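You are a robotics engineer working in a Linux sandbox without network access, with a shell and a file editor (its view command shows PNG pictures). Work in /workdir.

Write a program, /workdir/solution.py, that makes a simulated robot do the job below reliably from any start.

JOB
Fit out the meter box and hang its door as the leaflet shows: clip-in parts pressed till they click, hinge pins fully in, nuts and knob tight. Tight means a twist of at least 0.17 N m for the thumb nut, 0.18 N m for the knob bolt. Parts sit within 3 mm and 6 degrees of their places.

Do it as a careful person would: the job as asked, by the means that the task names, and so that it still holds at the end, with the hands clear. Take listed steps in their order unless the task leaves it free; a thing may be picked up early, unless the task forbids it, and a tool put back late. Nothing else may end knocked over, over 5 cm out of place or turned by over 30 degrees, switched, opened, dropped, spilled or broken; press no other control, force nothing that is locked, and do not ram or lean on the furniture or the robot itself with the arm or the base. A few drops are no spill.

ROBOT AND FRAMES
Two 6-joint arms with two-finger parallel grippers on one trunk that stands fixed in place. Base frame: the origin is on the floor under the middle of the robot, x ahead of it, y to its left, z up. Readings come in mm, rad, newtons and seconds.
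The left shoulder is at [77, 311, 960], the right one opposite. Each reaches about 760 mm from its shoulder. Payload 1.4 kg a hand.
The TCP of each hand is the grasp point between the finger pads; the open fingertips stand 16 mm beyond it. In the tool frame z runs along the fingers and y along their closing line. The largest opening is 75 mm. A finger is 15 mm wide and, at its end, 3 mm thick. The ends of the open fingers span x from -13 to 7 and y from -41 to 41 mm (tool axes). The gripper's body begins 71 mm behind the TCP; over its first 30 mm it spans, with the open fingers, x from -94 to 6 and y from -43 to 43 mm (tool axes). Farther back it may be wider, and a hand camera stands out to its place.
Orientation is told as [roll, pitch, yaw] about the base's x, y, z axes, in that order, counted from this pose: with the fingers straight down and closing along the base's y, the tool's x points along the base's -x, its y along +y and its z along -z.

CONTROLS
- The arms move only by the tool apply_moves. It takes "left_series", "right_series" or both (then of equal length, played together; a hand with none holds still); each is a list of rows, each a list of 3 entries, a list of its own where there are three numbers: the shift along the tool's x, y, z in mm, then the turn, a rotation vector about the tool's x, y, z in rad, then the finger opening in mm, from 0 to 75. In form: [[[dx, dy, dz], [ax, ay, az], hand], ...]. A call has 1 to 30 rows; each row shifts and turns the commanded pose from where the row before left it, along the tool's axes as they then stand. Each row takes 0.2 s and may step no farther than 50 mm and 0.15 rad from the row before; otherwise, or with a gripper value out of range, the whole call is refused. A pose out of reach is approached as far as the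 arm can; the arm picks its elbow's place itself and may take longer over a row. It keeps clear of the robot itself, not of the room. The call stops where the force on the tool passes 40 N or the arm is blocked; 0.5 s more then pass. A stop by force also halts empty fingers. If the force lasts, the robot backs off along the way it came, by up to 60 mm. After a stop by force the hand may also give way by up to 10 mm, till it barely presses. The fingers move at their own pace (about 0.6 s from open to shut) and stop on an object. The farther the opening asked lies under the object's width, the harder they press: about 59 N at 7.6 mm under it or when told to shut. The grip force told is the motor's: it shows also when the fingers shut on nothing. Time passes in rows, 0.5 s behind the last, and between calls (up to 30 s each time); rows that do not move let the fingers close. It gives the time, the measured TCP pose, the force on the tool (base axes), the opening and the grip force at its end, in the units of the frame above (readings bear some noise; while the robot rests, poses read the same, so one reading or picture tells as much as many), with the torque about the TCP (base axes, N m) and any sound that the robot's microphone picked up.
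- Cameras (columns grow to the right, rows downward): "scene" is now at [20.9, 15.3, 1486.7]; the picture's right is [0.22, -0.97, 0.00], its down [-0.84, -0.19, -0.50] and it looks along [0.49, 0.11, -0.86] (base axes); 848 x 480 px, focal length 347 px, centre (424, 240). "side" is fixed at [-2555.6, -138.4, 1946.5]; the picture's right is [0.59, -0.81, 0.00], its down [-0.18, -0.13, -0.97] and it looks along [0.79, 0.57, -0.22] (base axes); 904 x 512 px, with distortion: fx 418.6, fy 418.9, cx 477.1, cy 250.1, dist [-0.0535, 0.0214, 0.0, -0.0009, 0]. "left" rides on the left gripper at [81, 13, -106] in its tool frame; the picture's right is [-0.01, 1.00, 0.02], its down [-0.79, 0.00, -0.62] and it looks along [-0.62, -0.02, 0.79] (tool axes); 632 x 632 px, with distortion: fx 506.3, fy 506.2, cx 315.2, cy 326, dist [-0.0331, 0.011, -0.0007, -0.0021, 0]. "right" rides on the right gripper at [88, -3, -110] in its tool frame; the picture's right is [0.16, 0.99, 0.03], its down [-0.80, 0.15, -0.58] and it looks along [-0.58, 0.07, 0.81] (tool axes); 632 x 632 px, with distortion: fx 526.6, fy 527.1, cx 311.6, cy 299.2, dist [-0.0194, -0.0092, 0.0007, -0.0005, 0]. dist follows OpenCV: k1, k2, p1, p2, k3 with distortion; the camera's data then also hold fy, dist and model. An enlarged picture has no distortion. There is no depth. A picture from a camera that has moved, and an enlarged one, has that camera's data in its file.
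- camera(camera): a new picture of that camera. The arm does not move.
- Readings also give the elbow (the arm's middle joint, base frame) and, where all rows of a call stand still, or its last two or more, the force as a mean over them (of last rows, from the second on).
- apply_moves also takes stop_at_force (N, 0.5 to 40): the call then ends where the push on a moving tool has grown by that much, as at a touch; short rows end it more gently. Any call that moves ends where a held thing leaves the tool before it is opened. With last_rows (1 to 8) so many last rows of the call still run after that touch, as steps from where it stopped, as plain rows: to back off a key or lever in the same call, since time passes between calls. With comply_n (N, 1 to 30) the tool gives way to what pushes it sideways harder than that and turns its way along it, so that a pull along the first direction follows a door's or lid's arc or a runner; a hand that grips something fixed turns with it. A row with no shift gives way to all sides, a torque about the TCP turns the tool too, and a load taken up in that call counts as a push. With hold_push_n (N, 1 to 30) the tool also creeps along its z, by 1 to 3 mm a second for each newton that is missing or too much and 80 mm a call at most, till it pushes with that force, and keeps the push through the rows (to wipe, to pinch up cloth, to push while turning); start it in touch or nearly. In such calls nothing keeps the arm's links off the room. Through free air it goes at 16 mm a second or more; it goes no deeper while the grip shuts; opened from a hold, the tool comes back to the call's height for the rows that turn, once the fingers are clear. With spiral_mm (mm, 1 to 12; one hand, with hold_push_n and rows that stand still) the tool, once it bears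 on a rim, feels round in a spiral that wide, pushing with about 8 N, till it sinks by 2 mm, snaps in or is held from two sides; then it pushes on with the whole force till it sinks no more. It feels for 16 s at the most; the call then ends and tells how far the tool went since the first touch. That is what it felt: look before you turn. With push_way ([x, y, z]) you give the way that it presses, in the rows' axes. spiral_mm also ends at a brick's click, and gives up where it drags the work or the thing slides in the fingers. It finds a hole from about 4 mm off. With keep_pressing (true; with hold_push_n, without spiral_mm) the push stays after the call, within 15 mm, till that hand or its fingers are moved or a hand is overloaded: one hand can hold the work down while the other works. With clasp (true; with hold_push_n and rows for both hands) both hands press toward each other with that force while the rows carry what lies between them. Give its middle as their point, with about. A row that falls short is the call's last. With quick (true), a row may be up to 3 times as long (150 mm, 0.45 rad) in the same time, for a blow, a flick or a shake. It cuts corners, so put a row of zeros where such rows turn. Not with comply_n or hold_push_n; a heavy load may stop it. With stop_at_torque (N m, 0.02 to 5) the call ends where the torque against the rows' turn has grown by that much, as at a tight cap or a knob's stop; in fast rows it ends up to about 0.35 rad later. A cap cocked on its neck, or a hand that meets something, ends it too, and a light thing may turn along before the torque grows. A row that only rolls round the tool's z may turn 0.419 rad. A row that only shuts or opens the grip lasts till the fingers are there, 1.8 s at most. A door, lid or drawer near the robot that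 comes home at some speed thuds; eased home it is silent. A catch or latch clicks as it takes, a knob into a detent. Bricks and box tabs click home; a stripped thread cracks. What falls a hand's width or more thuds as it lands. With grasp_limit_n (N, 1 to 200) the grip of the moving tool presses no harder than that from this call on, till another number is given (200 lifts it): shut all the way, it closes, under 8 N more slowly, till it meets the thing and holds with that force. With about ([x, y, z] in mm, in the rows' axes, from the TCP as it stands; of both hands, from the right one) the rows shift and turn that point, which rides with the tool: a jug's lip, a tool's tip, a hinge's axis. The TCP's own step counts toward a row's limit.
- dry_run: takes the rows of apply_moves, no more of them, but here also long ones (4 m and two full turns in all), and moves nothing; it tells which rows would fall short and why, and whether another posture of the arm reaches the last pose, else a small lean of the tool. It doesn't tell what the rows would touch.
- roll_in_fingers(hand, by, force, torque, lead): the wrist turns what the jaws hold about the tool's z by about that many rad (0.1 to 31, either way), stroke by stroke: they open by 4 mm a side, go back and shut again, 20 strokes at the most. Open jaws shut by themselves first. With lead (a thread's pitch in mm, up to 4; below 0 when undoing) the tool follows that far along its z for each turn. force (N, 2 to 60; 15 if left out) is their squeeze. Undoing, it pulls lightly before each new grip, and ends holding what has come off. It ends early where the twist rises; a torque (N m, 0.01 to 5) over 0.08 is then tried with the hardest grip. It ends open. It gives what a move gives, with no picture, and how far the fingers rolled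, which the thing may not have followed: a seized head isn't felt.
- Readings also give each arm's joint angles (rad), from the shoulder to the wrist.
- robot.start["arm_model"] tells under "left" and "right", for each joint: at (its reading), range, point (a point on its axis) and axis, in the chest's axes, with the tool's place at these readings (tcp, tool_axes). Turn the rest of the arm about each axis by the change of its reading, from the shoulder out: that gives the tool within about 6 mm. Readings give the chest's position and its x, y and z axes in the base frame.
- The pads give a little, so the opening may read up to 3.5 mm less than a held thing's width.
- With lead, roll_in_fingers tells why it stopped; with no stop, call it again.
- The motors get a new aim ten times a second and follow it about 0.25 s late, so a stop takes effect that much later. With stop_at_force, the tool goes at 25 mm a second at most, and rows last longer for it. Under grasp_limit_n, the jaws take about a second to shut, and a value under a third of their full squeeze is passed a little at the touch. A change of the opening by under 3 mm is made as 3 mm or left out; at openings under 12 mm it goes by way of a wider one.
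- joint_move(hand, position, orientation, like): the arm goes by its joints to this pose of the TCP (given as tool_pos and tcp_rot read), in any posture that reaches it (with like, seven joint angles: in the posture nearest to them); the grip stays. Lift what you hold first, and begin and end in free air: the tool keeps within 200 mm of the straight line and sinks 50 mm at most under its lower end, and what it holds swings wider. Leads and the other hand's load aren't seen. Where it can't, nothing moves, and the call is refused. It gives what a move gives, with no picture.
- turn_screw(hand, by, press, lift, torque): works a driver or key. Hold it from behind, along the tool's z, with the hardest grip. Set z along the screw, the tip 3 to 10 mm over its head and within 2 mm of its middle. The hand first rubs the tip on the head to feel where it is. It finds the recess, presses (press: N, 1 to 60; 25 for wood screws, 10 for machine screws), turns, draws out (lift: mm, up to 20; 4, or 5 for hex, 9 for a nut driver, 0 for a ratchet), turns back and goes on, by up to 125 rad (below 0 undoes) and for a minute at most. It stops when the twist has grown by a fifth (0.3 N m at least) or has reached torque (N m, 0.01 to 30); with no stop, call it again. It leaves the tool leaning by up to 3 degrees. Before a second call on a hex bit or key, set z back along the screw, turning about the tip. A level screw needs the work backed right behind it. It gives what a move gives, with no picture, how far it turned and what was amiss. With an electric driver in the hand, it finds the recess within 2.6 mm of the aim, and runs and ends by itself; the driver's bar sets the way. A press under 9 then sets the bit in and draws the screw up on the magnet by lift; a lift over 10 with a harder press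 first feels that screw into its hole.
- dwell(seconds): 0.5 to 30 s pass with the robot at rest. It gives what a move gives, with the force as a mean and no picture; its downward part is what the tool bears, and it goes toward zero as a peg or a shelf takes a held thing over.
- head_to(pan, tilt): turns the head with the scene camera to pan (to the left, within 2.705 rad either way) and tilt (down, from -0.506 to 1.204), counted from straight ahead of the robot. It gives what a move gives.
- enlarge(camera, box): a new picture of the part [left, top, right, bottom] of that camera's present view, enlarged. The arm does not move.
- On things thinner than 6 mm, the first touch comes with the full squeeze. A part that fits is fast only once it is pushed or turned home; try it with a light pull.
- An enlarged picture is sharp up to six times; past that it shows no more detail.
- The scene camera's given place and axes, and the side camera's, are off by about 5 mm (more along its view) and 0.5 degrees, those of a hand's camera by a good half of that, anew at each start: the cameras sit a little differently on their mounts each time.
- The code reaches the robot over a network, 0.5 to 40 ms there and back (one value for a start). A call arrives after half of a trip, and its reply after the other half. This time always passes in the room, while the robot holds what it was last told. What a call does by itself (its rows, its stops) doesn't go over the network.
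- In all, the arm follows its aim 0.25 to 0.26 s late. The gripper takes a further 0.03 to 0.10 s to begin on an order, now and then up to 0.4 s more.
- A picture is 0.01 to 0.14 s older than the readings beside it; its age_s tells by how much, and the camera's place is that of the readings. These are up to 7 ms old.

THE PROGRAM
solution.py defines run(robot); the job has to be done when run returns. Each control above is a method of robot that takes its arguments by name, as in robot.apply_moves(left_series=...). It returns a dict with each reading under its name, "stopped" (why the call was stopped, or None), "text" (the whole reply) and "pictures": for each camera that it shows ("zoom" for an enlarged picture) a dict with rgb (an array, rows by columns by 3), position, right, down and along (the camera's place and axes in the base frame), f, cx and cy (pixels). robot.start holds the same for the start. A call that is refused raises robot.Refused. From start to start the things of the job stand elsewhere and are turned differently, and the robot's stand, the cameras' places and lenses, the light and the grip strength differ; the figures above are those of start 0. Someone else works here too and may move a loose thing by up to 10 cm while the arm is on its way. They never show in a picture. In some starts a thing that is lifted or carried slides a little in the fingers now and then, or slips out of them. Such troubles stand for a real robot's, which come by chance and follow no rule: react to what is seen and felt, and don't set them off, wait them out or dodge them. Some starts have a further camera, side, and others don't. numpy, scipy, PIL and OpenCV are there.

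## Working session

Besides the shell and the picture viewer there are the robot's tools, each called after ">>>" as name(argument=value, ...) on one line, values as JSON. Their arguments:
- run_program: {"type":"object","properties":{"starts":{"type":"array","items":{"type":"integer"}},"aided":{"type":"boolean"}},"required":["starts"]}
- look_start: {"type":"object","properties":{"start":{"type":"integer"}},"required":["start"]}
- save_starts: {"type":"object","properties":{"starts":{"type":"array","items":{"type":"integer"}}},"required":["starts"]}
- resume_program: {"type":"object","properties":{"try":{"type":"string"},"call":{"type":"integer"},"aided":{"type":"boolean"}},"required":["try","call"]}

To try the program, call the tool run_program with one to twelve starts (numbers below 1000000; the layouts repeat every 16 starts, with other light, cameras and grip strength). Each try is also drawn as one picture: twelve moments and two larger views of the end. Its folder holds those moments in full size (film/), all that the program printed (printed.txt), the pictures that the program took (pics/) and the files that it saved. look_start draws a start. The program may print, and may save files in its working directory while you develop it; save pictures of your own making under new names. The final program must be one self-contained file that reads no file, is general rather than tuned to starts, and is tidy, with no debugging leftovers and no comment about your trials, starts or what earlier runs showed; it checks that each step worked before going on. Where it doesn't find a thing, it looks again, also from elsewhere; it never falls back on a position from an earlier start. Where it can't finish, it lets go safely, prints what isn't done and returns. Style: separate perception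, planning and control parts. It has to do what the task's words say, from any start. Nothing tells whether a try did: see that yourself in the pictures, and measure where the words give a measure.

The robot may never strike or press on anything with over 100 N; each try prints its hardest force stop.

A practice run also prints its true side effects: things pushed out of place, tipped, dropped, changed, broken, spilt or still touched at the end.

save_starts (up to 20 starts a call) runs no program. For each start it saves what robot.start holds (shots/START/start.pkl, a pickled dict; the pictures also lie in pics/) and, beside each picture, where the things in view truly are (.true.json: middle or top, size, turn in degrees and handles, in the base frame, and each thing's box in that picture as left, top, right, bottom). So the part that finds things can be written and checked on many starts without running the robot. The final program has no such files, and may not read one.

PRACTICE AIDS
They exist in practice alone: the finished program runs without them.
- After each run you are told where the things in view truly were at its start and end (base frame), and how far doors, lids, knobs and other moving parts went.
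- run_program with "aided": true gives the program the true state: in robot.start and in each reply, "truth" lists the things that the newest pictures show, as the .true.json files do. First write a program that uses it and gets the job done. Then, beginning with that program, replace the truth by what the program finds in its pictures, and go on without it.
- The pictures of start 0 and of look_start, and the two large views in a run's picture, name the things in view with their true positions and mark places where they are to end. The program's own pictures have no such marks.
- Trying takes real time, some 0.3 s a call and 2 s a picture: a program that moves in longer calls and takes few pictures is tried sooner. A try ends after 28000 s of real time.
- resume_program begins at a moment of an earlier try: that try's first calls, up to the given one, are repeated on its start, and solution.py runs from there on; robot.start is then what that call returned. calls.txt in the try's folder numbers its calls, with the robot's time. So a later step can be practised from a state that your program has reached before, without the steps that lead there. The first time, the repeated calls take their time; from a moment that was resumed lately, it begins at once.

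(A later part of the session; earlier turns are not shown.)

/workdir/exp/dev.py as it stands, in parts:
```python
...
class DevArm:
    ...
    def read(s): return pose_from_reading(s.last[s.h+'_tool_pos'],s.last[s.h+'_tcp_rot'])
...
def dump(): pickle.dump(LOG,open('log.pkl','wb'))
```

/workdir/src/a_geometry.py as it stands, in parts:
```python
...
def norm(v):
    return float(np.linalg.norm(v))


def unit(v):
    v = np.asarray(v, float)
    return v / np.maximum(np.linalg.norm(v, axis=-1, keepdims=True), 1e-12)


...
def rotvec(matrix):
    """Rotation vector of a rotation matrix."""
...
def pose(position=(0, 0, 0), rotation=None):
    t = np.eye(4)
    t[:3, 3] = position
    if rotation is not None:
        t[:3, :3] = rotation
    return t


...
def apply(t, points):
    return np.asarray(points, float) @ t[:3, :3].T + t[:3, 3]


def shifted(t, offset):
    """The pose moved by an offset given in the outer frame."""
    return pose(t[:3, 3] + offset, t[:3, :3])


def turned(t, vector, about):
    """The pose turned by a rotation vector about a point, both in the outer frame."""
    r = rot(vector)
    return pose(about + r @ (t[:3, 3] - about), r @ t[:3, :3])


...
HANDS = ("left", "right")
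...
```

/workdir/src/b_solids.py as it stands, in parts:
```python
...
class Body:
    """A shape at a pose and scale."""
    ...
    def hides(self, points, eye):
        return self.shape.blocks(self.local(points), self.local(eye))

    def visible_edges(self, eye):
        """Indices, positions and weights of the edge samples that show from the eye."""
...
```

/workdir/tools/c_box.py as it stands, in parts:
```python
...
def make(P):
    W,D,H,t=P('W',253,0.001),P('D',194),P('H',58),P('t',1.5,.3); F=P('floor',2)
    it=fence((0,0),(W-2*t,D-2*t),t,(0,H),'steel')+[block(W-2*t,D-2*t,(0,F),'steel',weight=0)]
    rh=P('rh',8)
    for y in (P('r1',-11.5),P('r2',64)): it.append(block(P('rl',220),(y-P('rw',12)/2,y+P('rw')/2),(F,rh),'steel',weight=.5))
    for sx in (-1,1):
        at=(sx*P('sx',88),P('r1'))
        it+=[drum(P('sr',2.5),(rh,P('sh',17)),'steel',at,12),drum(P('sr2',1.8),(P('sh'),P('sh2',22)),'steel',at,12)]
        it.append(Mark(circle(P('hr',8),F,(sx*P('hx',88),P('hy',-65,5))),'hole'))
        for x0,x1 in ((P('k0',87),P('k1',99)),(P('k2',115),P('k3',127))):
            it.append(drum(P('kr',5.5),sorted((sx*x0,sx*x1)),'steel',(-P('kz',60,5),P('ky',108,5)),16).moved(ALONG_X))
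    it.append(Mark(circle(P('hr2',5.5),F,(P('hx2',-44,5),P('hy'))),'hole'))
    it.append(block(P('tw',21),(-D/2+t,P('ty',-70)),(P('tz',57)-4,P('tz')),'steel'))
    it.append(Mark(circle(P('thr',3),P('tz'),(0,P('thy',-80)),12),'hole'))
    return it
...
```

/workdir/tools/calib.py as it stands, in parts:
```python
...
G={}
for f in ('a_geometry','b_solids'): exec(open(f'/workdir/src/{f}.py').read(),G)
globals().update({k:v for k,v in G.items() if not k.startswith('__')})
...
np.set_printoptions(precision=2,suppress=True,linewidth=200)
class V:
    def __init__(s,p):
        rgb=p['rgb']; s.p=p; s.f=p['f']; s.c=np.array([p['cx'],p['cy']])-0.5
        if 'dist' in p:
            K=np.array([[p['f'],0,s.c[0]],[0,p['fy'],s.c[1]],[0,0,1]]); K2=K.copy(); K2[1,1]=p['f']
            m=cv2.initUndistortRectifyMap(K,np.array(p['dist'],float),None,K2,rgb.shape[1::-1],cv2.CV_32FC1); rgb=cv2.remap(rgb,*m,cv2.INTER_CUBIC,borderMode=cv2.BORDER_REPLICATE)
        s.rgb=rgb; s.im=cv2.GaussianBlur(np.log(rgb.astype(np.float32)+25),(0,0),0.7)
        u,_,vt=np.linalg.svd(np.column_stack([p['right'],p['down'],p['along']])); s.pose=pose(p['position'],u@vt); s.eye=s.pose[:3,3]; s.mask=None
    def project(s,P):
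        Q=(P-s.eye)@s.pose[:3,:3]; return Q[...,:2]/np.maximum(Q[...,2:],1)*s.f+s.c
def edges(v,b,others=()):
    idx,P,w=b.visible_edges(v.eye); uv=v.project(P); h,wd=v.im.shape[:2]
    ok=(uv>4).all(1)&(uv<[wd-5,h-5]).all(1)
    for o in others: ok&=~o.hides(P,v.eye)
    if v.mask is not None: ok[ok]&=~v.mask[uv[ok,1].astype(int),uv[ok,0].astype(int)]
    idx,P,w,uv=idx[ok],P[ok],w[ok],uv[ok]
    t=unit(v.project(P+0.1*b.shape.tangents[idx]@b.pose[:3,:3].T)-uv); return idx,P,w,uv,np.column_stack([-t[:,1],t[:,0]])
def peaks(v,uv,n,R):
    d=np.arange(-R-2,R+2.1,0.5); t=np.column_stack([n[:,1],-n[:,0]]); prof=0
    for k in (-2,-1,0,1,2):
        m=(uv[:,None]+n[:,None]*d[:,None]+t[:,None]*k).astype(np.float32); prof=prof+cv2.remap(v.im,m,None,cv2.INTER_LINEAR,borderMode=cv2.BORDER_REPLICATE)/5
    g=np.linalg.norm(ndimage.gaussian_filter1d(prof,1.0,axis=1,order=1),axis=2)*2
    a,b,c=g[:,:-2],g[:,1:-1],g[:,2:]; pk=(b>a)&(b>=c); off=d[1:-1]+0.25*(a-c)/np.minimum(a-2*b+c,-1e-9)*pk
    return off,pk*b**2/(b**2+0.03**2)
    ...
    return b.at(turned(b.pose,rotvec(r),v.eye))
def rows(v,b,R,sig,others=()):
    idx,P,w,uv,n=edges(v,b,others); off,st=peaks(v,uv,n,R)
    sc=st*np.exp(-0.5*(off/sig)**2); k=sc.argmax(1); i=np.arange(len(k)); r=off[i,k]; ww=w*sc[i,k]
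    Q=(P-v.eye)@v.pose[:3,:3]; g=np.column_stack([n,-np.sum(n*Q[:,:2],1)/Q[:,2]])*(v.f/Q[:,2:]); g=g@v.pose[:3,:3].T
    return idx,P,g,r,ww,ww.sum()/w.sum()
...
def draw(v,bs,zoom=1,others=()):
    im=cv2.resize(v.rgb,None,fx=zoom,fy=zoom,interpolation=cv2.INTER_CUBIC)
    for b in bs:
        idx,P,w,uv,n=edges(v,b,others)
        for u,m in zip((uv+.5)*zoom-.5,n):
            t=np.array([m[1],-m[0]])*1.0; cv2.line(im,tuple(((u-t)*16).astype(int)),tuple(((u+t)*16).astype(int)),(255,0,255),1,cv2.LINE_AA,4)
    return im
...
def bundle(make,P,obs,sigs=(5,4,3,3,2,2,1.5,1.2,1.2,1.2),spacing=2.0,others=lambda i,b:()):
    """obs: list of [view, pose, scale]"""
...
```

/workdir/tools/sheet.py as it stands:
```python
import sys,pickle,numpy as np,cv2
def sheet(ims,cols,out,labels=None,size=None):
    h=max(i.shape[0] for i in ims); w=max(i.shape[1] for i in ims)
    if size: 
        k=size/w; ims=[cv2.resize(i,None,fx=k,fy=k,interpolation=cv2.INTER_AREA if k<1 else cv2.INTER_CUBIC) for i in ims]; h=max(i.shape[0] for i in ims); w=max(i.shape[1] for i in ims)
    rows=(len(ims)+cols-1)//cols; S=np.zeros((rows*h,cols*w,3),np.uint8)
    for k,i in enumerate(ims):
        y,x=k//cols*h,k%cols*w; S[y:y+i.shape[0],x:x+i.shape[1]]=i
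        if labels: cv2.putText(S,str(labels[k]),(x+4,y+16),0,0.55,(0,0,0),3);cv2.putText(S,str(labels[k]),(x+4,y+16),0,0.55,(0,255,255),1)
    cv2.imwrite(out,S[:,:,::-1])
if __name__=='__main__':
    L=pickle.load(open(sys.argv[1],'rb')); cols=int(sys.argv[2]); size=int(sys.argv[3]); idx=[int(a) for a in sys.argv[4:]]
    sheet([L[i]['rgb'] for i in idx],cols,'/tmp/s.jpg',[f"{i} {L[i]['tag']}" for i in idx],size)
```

View /tmp/s.jpg

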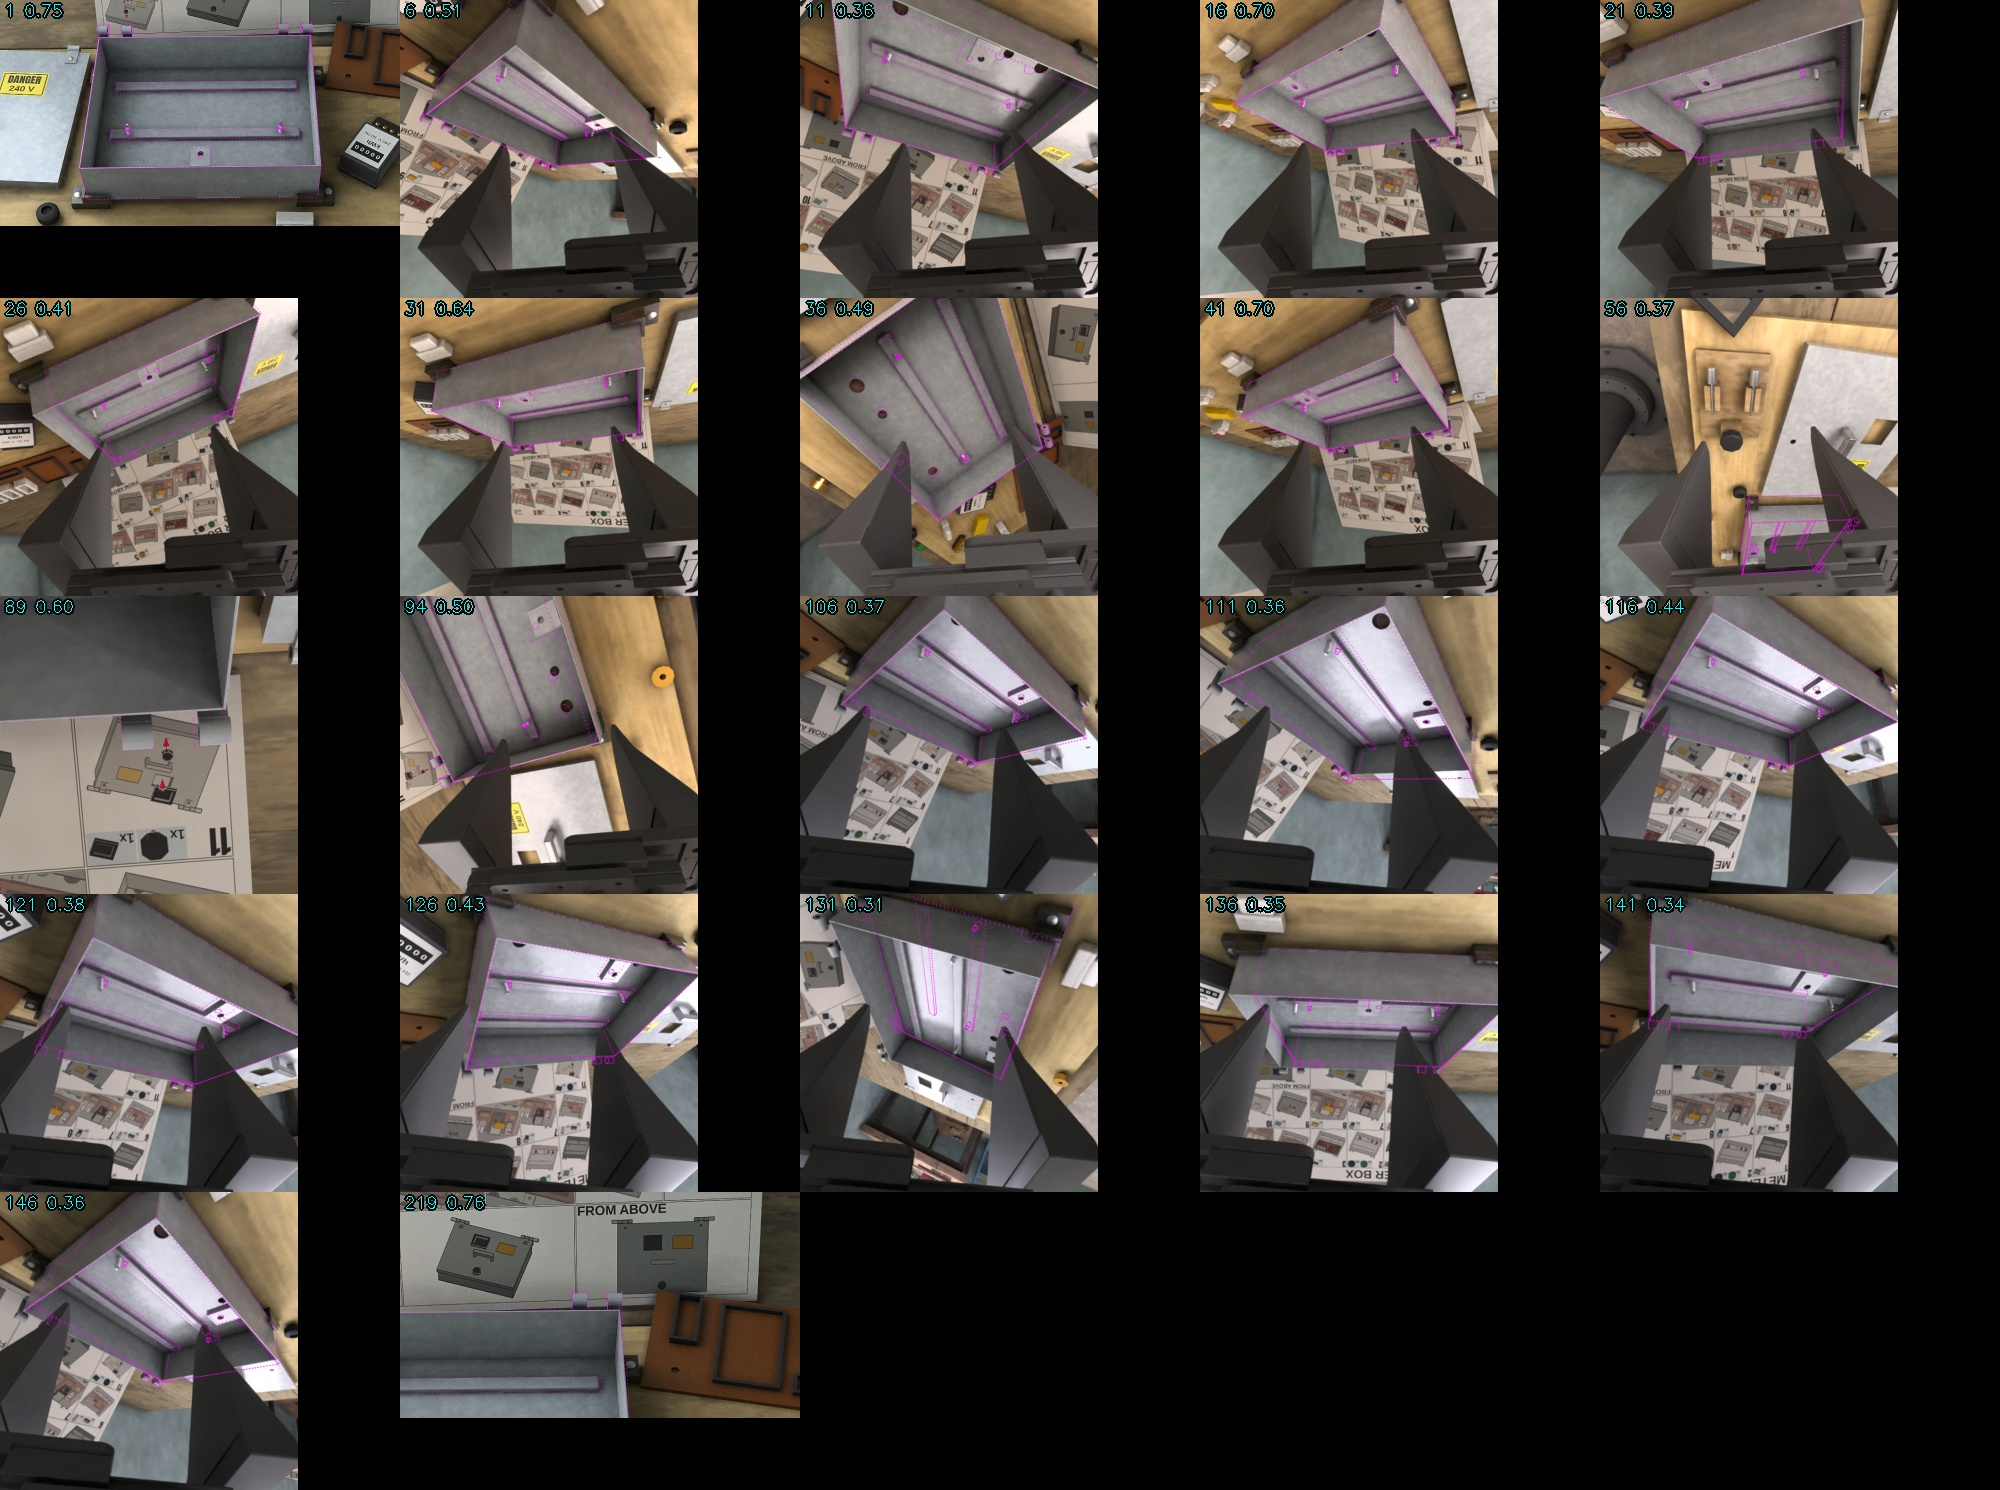

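```bash
cd /workdir; cat > src/d_fitting.py <<'EOF'

# ======================================================================================
# Perception, part 1: fitting solid models to the edges in pictures.
# ======================================================================================

class View:
    """A picture without distortion, with the pose of its camera (x right, y down, z ahead)."""

    def __init__(self, picture, place=None):
        self.rgb, self.f = picture["rgb"], float(picture["f"])
        self.centre = np.array([picture["cx"], picture["cy"]]) - 0.5
        self.size = np.array(self.rgb.shape[1::-1])
        if picture.get("dist") is not None:
            wanted = np.array([[self.f, 0, self.centre[0]], [0, self.f, self.centre[1]], [0, 0, 1]])
            lens = wanted.copy()
            lens[1, 1] = picture["fy"]
            maps = cv2.initUndistortRectifyMap(lens, np.array(picture["dist"], float), None, wanted,
                                               self.rgb.shape[1::-1], cv2.CV_32FC1)
            self.rgb = cv2.remap(self.rgb, *maps, cv2.INTER_CUBIC, borderMode=cv2.BORDER_REPLICATE)
        self.pose = camera_pose(picture) if place is None else place
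        self.blockers = []
        self._tensor = None

    @property
    def eye(self):
        return self.pose[:3, 3]

    def project(self, points):
        local = (np.asarray(points, float) - self.eye) @ self.pose[:3, :3]
        return local[..., :2] / np.maximum(local[..., 2:], 1e-3) * self.f + self.centre

    def ray(self, pixel):
        flat = (np.asarray(pixel, float) - self.centre) / self.f
        return unit(np.concatenate([flat, np.ones_like(flat[..., :1])], -1)) @ self.pose[:3, :3].T

    def at_height(self, pixel, z):
        ray = self.ray(pixel)
        return self.eye + ray * (z - self.eye[2]) / ray[..., 2:]

    def shows(self, pixels, border=4):
        return ((pixels > border) & (pixels < self.size - 1 - border)).all(-1)

    def pixels_per_mm(self, point):
        return self.f / max((point - self.eye) @ self.pose[:3, 2], 1.0)

    @property
    def tensor(self):
        """Products of the colour gradient's components, relative to the brightness round about."""
        if self._tensor is None:
            image = cv2.GaussianBlur(self.rgb.astype(np.float32), (0, 0), 0.7)
            gx, gy = cv2.Sobel(image, -1, 1, 0, scale=0.125), cv2.Sobel(image, -1, 0, 1, scale=0.125)
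            total = np.ones((1, 3))
            light = (cv2.blur(cv2.transform(image, total / 3), (25, 25)) + 30) ** 2
            self._tensor = cv2.merge([cv2.transform(p, total) / light for p in (gx * gx, gx * gy, gy * gy)])
        return self._tensor

    def edge_profiles(self, pixels, normals, reach):
        """Along each normal, pixel by pixel: how good an edge peaks there (0 to 1), and its exact offset."""
        steps = np.arange(-reach - 1, reach + 2, dtype=np.float32)
        tangents = normals[:, ::-1] * [1, -1]
        line = pixels[:, None] + normals[:, None] * steps[:, None]
        t = sum(cv2.remap(self.tensor, (line + side * tangents[:, None]).astype(np.float32), None,
                          cv2.INTER_LINEAR, borderMode=cv2.BORDER_REPLICATE) for side in (-2, 0, 2)) / 3
        nx, ny = normals[:, :1].astype(np.float32), normals[:, 1:].astype(np.float32)
        across = np.maximum(t[..., 0] * nx * nx + 2 * t[..., 1] * nx * ny + t[..., 2] * ny * ny, 0)
        strength = np.sqrt(np.maximum(across - 5 * (t[..., 0] + t[..., 2] - across), 0))[:, 1:-1]
        slope = np.sqrt(across)
        before, here, after = slope[:, :-2], slope[:, 1:-1], slope[:, 2:]
        peak = (here > before) & (here >= after)
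        offsets = steps[1:-1] + peak * 0.5 * (before - after) / np.minimum(before - 2 * here + after, -1e-9)
        strength = np.maximum(strength - 0.004, 0)
        rival = ndimage.maximum_filter1d(here, 9, axis=1)
        return peak * strength / (0.7 * strength + 0.3 * rival + 0.025), offsets


def camera_pose(picture):
    u, _, vt = np.linalg.svd(np.column_stack([picture["right"], picture["down"], picture["along"]]))
    return pose(picture["position"], u @ vt)


def spread(shift, turn, axes=None):
    """Square root of a pose's covariance, from its deviations along and about three axes."""
    axes = np.eye(3) if axes is None else axes[:3, :3]
    matrix = np.zeros((6, 6))
    matrix[:3, :3], matrix[3:, 3:] = axes * shift, axes * turn
    return matrix


def twist_pose(twist, pivot):
    """The motion that turns about the pivot by the twist's last three numbers and shifts by its first three."""
    return shifted(turned(np.eye(4), twist[3:], pivot), twist[:3])


def pose_twist(motion, pivot):
    return np.concatenate([apply(motion, pivot) - pivot, rotvec(motion)])


class EdgeSet:
    """The edge samples of some bodies that one view should show, and how they move with a twist."""

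    def __init__(self, view, bodies, blockers, pivot, limit):
        found = [np.zeros((0, 8))]
        for number, body in enumerate(bodies):
            index, points, weights = body.visible_edges(view.eye)
            tangents = body.shape.tangents[index] @ body.pose[:3, :3].T
            found.append(np.column_stack([points, tangents, weights, np.full(len(index), number)]))
        found = np.vstack(found)
        found = found[view.shows(view.project(found[:, :3]))]
        found = found[thin_out(len(found), 2 * limit)]
        for number, other in enumerate([*bodies, *blockers, *view.blockers]):
            found = found[(found[:, 7] == number) | ~other.hides(found[:, :3], view.eye)]
        found = found[thin_out(len(found), limit)]
        self.points, self.weights = found[:, :3], found[:, 6]
        self.pixels = view.project(self.points)
        self.normals = unit(view.project(self.points + 0.1 * found[:, 3:6]) - self.pixels)[:, ::-1] * [-1, 1]
        local = (self.points - view.eye) @ view.pose[:3, :3]
        depth = -np.sum(self.normals * local[:, :2], 1) / local[:, 2]
        gain = (np.column_stack([self.normals, depth]) * view.f / local[:, 2:]) @ view.pose[:3, :3].T
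        self.slopes = np.hstack([gain, np.cross(self.points - pivot, gain)])


def thin_out(count, limit):
    return np.arange(count) if count <= limit else np.linspace(0, count - 1, limit).astype(int)


class Fit:
    """What `align` found: the motion, the share of edges that agree, and the information about the twist."""

    def __init__(self, twist, pivot, score, information, samples):
        self.twist, self.pivot, self.motion = twist, pivot, twist_pose(twist, pivot)
        self.score, self.information, self.samples = score, information, samples


def _attraction(quality, offsets, width):
    """For each place on each profile: the pull of the best edge near by, and that edge's offset."""
    pull, target = np.zeros_like(quality), offsets.copy()
    count = quality.shape[1]
    reach = min(int(2.2 * width) + 1, count - 1)
    for step in range(-reach, reach + 1):
        source, here = slice(max(step, 0), count + min(step, 0)), slice(max(-step, 0), count + min(-step, 0))
        candidate = quality[:, source] * np.float32(math.exp(-0.5 * (step / width) ** 2))
        np.copyto(target[:, here], offsets[:, source], where=candidate > pull[:, here])
        np.maximum(pull[:, here], candidate, out=pull[:, here])
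    return pull, target


def _descend(slopes, weights, quality, offsets, centre, tries, widths):
    """Iterated edge matching from many first guesses at once, on the linearised problem."""
    count, size = slopes.shape
    reach = quality.shape[1] // 2
    rows = np.arange(count) * quality.shape[1] + reach
    products = (slopes[:, :, None] * slopes[:, None, :]).reshape(count, -1)
    for width in widths:
        pull, target = _attraction(quality, offsets, width)
        for _ in range(3):
            where = rows + np.clip(np.rint(tries @ slopes.T), -reach, reach).astype(int)
            gain = pull.ravel()[where] * (weights * min(1.0, 60 / weights.sum()) / width ** 2)
            matrix = (gain @ products).reshape(-1, size, size) + np.eye(size)
            tries = np.linalg.solve(matrix, ((gain * target.ravel()[where]) @ slopes - centre)[..., None])[..., 0]
        where = rows + np.clip(np.rint(tries @ slopes.T), -reach, reach).astype(int)
        agreement = pull.ravel()[where] * weights
        merit = agreement.sum(1) / weights.sum() - 0.003 * np.sum((tries + centre) ** 2, 1)
        order = np.argsort(-merit)[:max(1, len(tries) // 2)]
        tries = tries[order]
    return tries[0], agreement[order[0]]


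def align(views, bodies, uncertainty, pivot=None, blockers=(), tries=120, limit=500):
    """Finds the one rigid motion of the bodies that lays their edges on those in the views.

    `uncertainty` (6 x n, see `spread`) tells how far the twist about the pivot may be from zero.
    """
    pivot = bodies[0].middle if pivot is None else pivot
    random = np.random.default_rng(0)
    state = np.zeros(uncertainty.shape[1])
    for scatter, count in ((1.2, tries), (0.3, tries // 4), (0.0, 1)):
        motion = twist_pose(uncertainty @ state, pivot)
        moved = [body.at(motion @ body.pose) for body in bodies]
        sets = [EdgeSet(view, moved, blockers, apply(motion, pivot), limit if count == 1 else limit // 2)
                for view in views]
        slopes, weights = np.vstack([s.slopes for s in sets]), np.concatenate([s.weights for s in sets])
        if weights.sum() < 5:
            return Fit(np.zeros(6), pivot, 0.0, np.zeros((6, 6)), 0)
        wander = scatter * float(np.percentile(np.linalg.norm(slopes @ uncertainty, axis=1), 80))
        reach = int(min(2.5 * wander + 6, 150))
        profiles = [view.edge_profiles(s.pixels, s.normals, reach) for view, s in zip(views, sets) if len(s.pixels)]
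        guesses = scatter * random.standard_normal((max(count, 1), len(state)))
        guesses[0] = 0
        widths = [w for w in (12.0, 6.0, 3.0) if w < wander] + [1.8, 1.2]
        step, agreement = _descend(slopes @ uncertainty, weights, np.vstack([p[0] for p in profiles]),
                                   np.vstack([p[1] for p in profiles]), state, guesses, widths)
        state += step
    information = slopes.T @ (slopes * agreement[:, None]) * min(1.0, 60 / weights.sum())
    return Fit(uncertainty @ state, pivot, float(agreement.sum() / weights.sum()), information, len(weights))

EOF
python3 - <<'EOF'
s=open('/workdir/tools/calib.py').read()
s=s.replace("('a_geometry','b_solids')","('a_geometry','b_solids','d_fitting')")
a=s.index('class V:'); b=s.index('def edges')
s=s[:a]+'''class V(View):
    def __init__(s,p): View.__init__(s,p); s.p=p; s.mask=None
def finger_masks(L):
    M={}
    for h in HANDS:
        st=np.array([V(p).rgb.max(2) for p in L if p['cam']==h and not p['zoom'] and p['tag']!='grip'])
        M[h]=cv2.dilate((np.percentile(st,80,axis=0)<100).astype(np.uint8),np.ones((9,9)))>0; M[h][530:]=True
    return M
'''+s[b:]
s=s.replace("h,wd=v.im.shape[:2]","h,wd=v.rgb.shape[:2]")
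a=s.index('def peaks'); b=s.index('def rows')
s=s[:a]+"def peaks(v,uv,n,R): return v.edge_profiles(uv,n,R)[::-1]\n"+s[b:]
open('/workdir/tools/calib.py','w').write(s)
s=open('/workdir/tools/c_box.py').read()
s=s[:s.index("    obs=[]")]+'''    obs=[];ids=[]; M=finger_masks(L)
    for i,p in enumerate(L):
        if p['tag'] in('box','holes 8','hinge 7','hinge 10'):
            v=V(p); b=Body(sh,T,s)
            if p['cam']=='scene': f=align([v],[b],spread(4,0.01)); T2=f.motion@T
            elif p['zoom']:
                if len(edges(v,b.at(T2))[0])<60: continue
                f=align([v],[b.at(T2)],spread(1,0.005)); T2=f.motion@T2
            else: v.mask=M[p['cam']]; f=align([v],[b],spread(5,0.045),p['arms'][p['cam']]['read'][:3,3],tries=300); T2=f.motion@T
            if f.score>0.36: obs.append([v,T2,s]); ids.append(i)
            print(i,'%.2f'%f.score,end=', ')
    for p in L: p['rgb']=None
    sh=bundle(make,P,obs,sigs=(6,5,4,3,3,2,2,1.5,1.2,1.2,1.2),spacing=3)
    sel=[0,1,15,35]+[k for k,i in enumerate(ids) if i in(87,89,93,106,208)]
    sheet([draw(obs[k][0],[Body(sh,*obs[k][1:])])[:,:632] for k in sel],3,'/tmp/s.jpg',[ids[k] for k in sel])
    pickle.dump((P,{i:o[1] for i,o in zip(ids,obs)}),open('/workdir/data/boxfit5.pkl','wb'))
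'''
open('/workdir/tools/c_box.py','w').write(s)
EOF
cd tools;  export OMP_NUM_THREADS=1; time python3 c_box.py
```

```text
1 0.54, 2 0.50, 3 0.46, 4 0.48, 5 0.51, 6 0.41, 7 0.48, 8 0.53, 9 0.47, 10 0.51, 11 0.45, 12 0.41, 13 0.48, 14 0.48, 15 0.37, 16 0.50, 17 0.48, 18 0.48, 19 0.49, 20 0.49, 21 0.47, 22 0.44, 23 0.47, 24 0.41, 25 0.47, 26 0.49, 27 0.48, 28 0.46, 29 0.45, 30 0.45, 31 0.46, 32 0.48, 33 0.45, 34 0.46, 35 0.45, 36 0.33, 37 0.48, 38 0.50, 39 0.46, 40 0.47, 41 0.47, 42 0.44, 43 0.48, 86 0.37, 87 0.39, 88 0.52, 89 0.42, 90 0.45, 91 0.34, 92 0.35, 93 0.40, 94 0.45, 95 0.41, 103 0.59, 104 0.54, 105 0.38, 106 0.42, 107 0.33, 108 0.31, 109 0.31, 110 0.25, 111 0.28, 112 0.40, 113 0.32, 114 0.33, 115 0.31, 116 0.37, 117 0.28, 118 0.25, 119 0.39, 120 0.28, 121 0.25, 122 0.34, 123 0.22, 124 0.36, 125 0.27, 126 0.37, 127 0.28, 128 0.36, 129 0.46, 130 0.33, 131 0.16, 132 0.23, 133 0.25, 134 0.28, 135 0.25, 136 0.28, 137 0.26, 138 0.37, 139 0.29, 140 0.28, 141 0.31, 142 0.26, 143 0.44, 144 0.26, 145 0.39, 146 0.28, 205 0.48, 206 0.38, 207 0.18, 208 0.23, 219 0.53, W=253.00(0.0) D=194.99(0.1) H=57.20(0.0) t=0.05(0.0) floor=1.13(0.1) rh=7.47(0.1) r1=-10.12(0.1) r2=64.83(0.1) rl=220.61(0.2) rw=12.71(0.1) sx=88.23(0.1) sr=0.00(0.1) sh=20.95(0.3) sr2=2.05(0.2) sh2=21.04(0.2) hr=8.04(0.1) hx=85.02(0.1) hy=-64.20(0.1) k0=88.43(0.1) k1=99.86(0.1) k2=117.40(0.1) k3=128.95(0.1) kr=5.07(0.0) kz=59.66(0.1) ky=107.39(0.1) hr2=5.70(0.1) hx2=-40.97(0.1) tw=21.38(0.1) ty=-69.58(0.1) tz=57.27(0.1) thr=2.87(0.1) thy=-79.23(0.1)
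q [0.7  0.65 0.62 0.65 0.64 0.63 0.75 0.67 0.64 0.6  0.67 0.58 0.62 0.6  0.66 0.58 0.59 0.59 0.59 0.58 0.68 0.66 0.64 0.65 0.57 0.69 0.59 0.63 0.65 0.62 0.59 0.58 0.61 0.6  0.59 0.6  0.67 0.57 0.7
 0.56 0.61 0.6  0.63 0.61 0.73 0.72 0.66 0.51 0.65 0.7  0.69 0.74 0.65 0.65 0.66 0.67 0.69 0.68 0.63 0.66 0.59 0.64 0.68 0.6  0.71]
real	0m13.865s
user	0m14.388s
sys	0m0.381s
```

```bash
cd /workdir/tools
python3 - <<'EOF'
s=open('c_box.py').read()
s=s.replace("P('t',1.5,.3)","P('t',1.5,.001)").replace("P('sr',2.5)","P('sr',2.6,0.01)").replace("P('D',194)","P('D',195)").replace("P('H',58)","P('H',57.2)").replace("P('r1',-11.5)","P('r1',-10.2)").replace("P('hx',88)","P('hx',85)").replace("-44,5","-41,5").replace("P('floor',2)","P('floor',1.5)").replace("P('k0',87),P('k1',99)","P('k0',88.4),P('k1',100)").replace("P('k2',115),P('k3',127)","P('k2',117.4),P('k3',129)").replace("sigs=(6,5,4,3,3,2,2,1.5,1.2,1.2,1.2)","sigs=(2,2,1.5,1.5,1.2,1.2,1,1,1,1,1,1)").replace("spread(5,0.045)","spread(6,0.06)")
open('c_box.py','w').write(s)
EOF
export OMP_NUM_THREADS=1; time python3 c_box.py | tail -c 1200
```

```text
.48, 121 0.25, 122 0.32, 123 0.42, 124 0.44, 125 0.36, 126 0.50, 127 0.32, 128 0.47, 129 0.54, 130 0.46, 131 0.28, 132 0.27, 133 0.27, 134 0.43, 135 0.25, 136 0.27, 137 0.24, 138 0.36, 139 0.54, 140 0.48, 141 0.36, 142 0.24, 143 0.55, 144 0.28, 145 0.45, 146 0.47, 205 0.49, 206 0.41, 207 0.19, 208 0.19, 219 0.56, W=253.00(0.0) D=195.12(0.1) H=57.02(0.0) t=1.50(0.0) floor=0.99(0.1) rh=7.17(0.1) r1=-9.90(0.0) r2=64.71(0.1) rl=219.07(0.2) rw=12.72(0.0) sx=88.27(0.0) sr=2.60(0.0) sh=21.03(0.1) sr2=1.94(0.1) sh2=21.54(0.2) hr=8.01(0.0) hx=84.32(0.1) hy=-63.90(0.1) k0=88.30(0.1) k1=99.66(0.1) k2=117.05(0.1) k3=128.59(0.1) kr=5.02(0.0) kz=59.29(0.1) ky=107.30(0.1) hr2=5.72(0.1) hx2=-40.20(0.1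) tw=21.50(0.1) ty=-69.89(0.1) tz=57.40(0.1) thr=2.91(0.1) thy=-79.58(0.1)
q [0.61 0.6  0.57 0.6  0.6  0.58 0.6  0.62 0.55 0.55 0.56 0.57 0.55 0.56 0.62 0.55 0.56 0.56 0.57 0.55 0.61 0.55 0.6  0.56 0.57 0.57 0.56 0.56 0.61 0.53 0.5  0.55 0.54 0.52 0.58 0.59 0.54 0.59 0.53
 0.57 0.51 0.5  0.54 0.54 0.62 0.63 0.58 0.54 0.45 0.69 0.54 0.64 0.55 0.69 0.62 0.6  0.59 0.6  0.61 0.6  0.58 0.61 0.56 0.56 0.62 0.58 0.64 0.63 0.64 0.61 0.59 0.6  0.61 0.58 0.61 0.56 0.61 0.62
 0.58 0.57 0.59 0.6  0.49 0.48 0.64]
real	0m16.021s
user	0m16.472s
sys	0m0.456s
```

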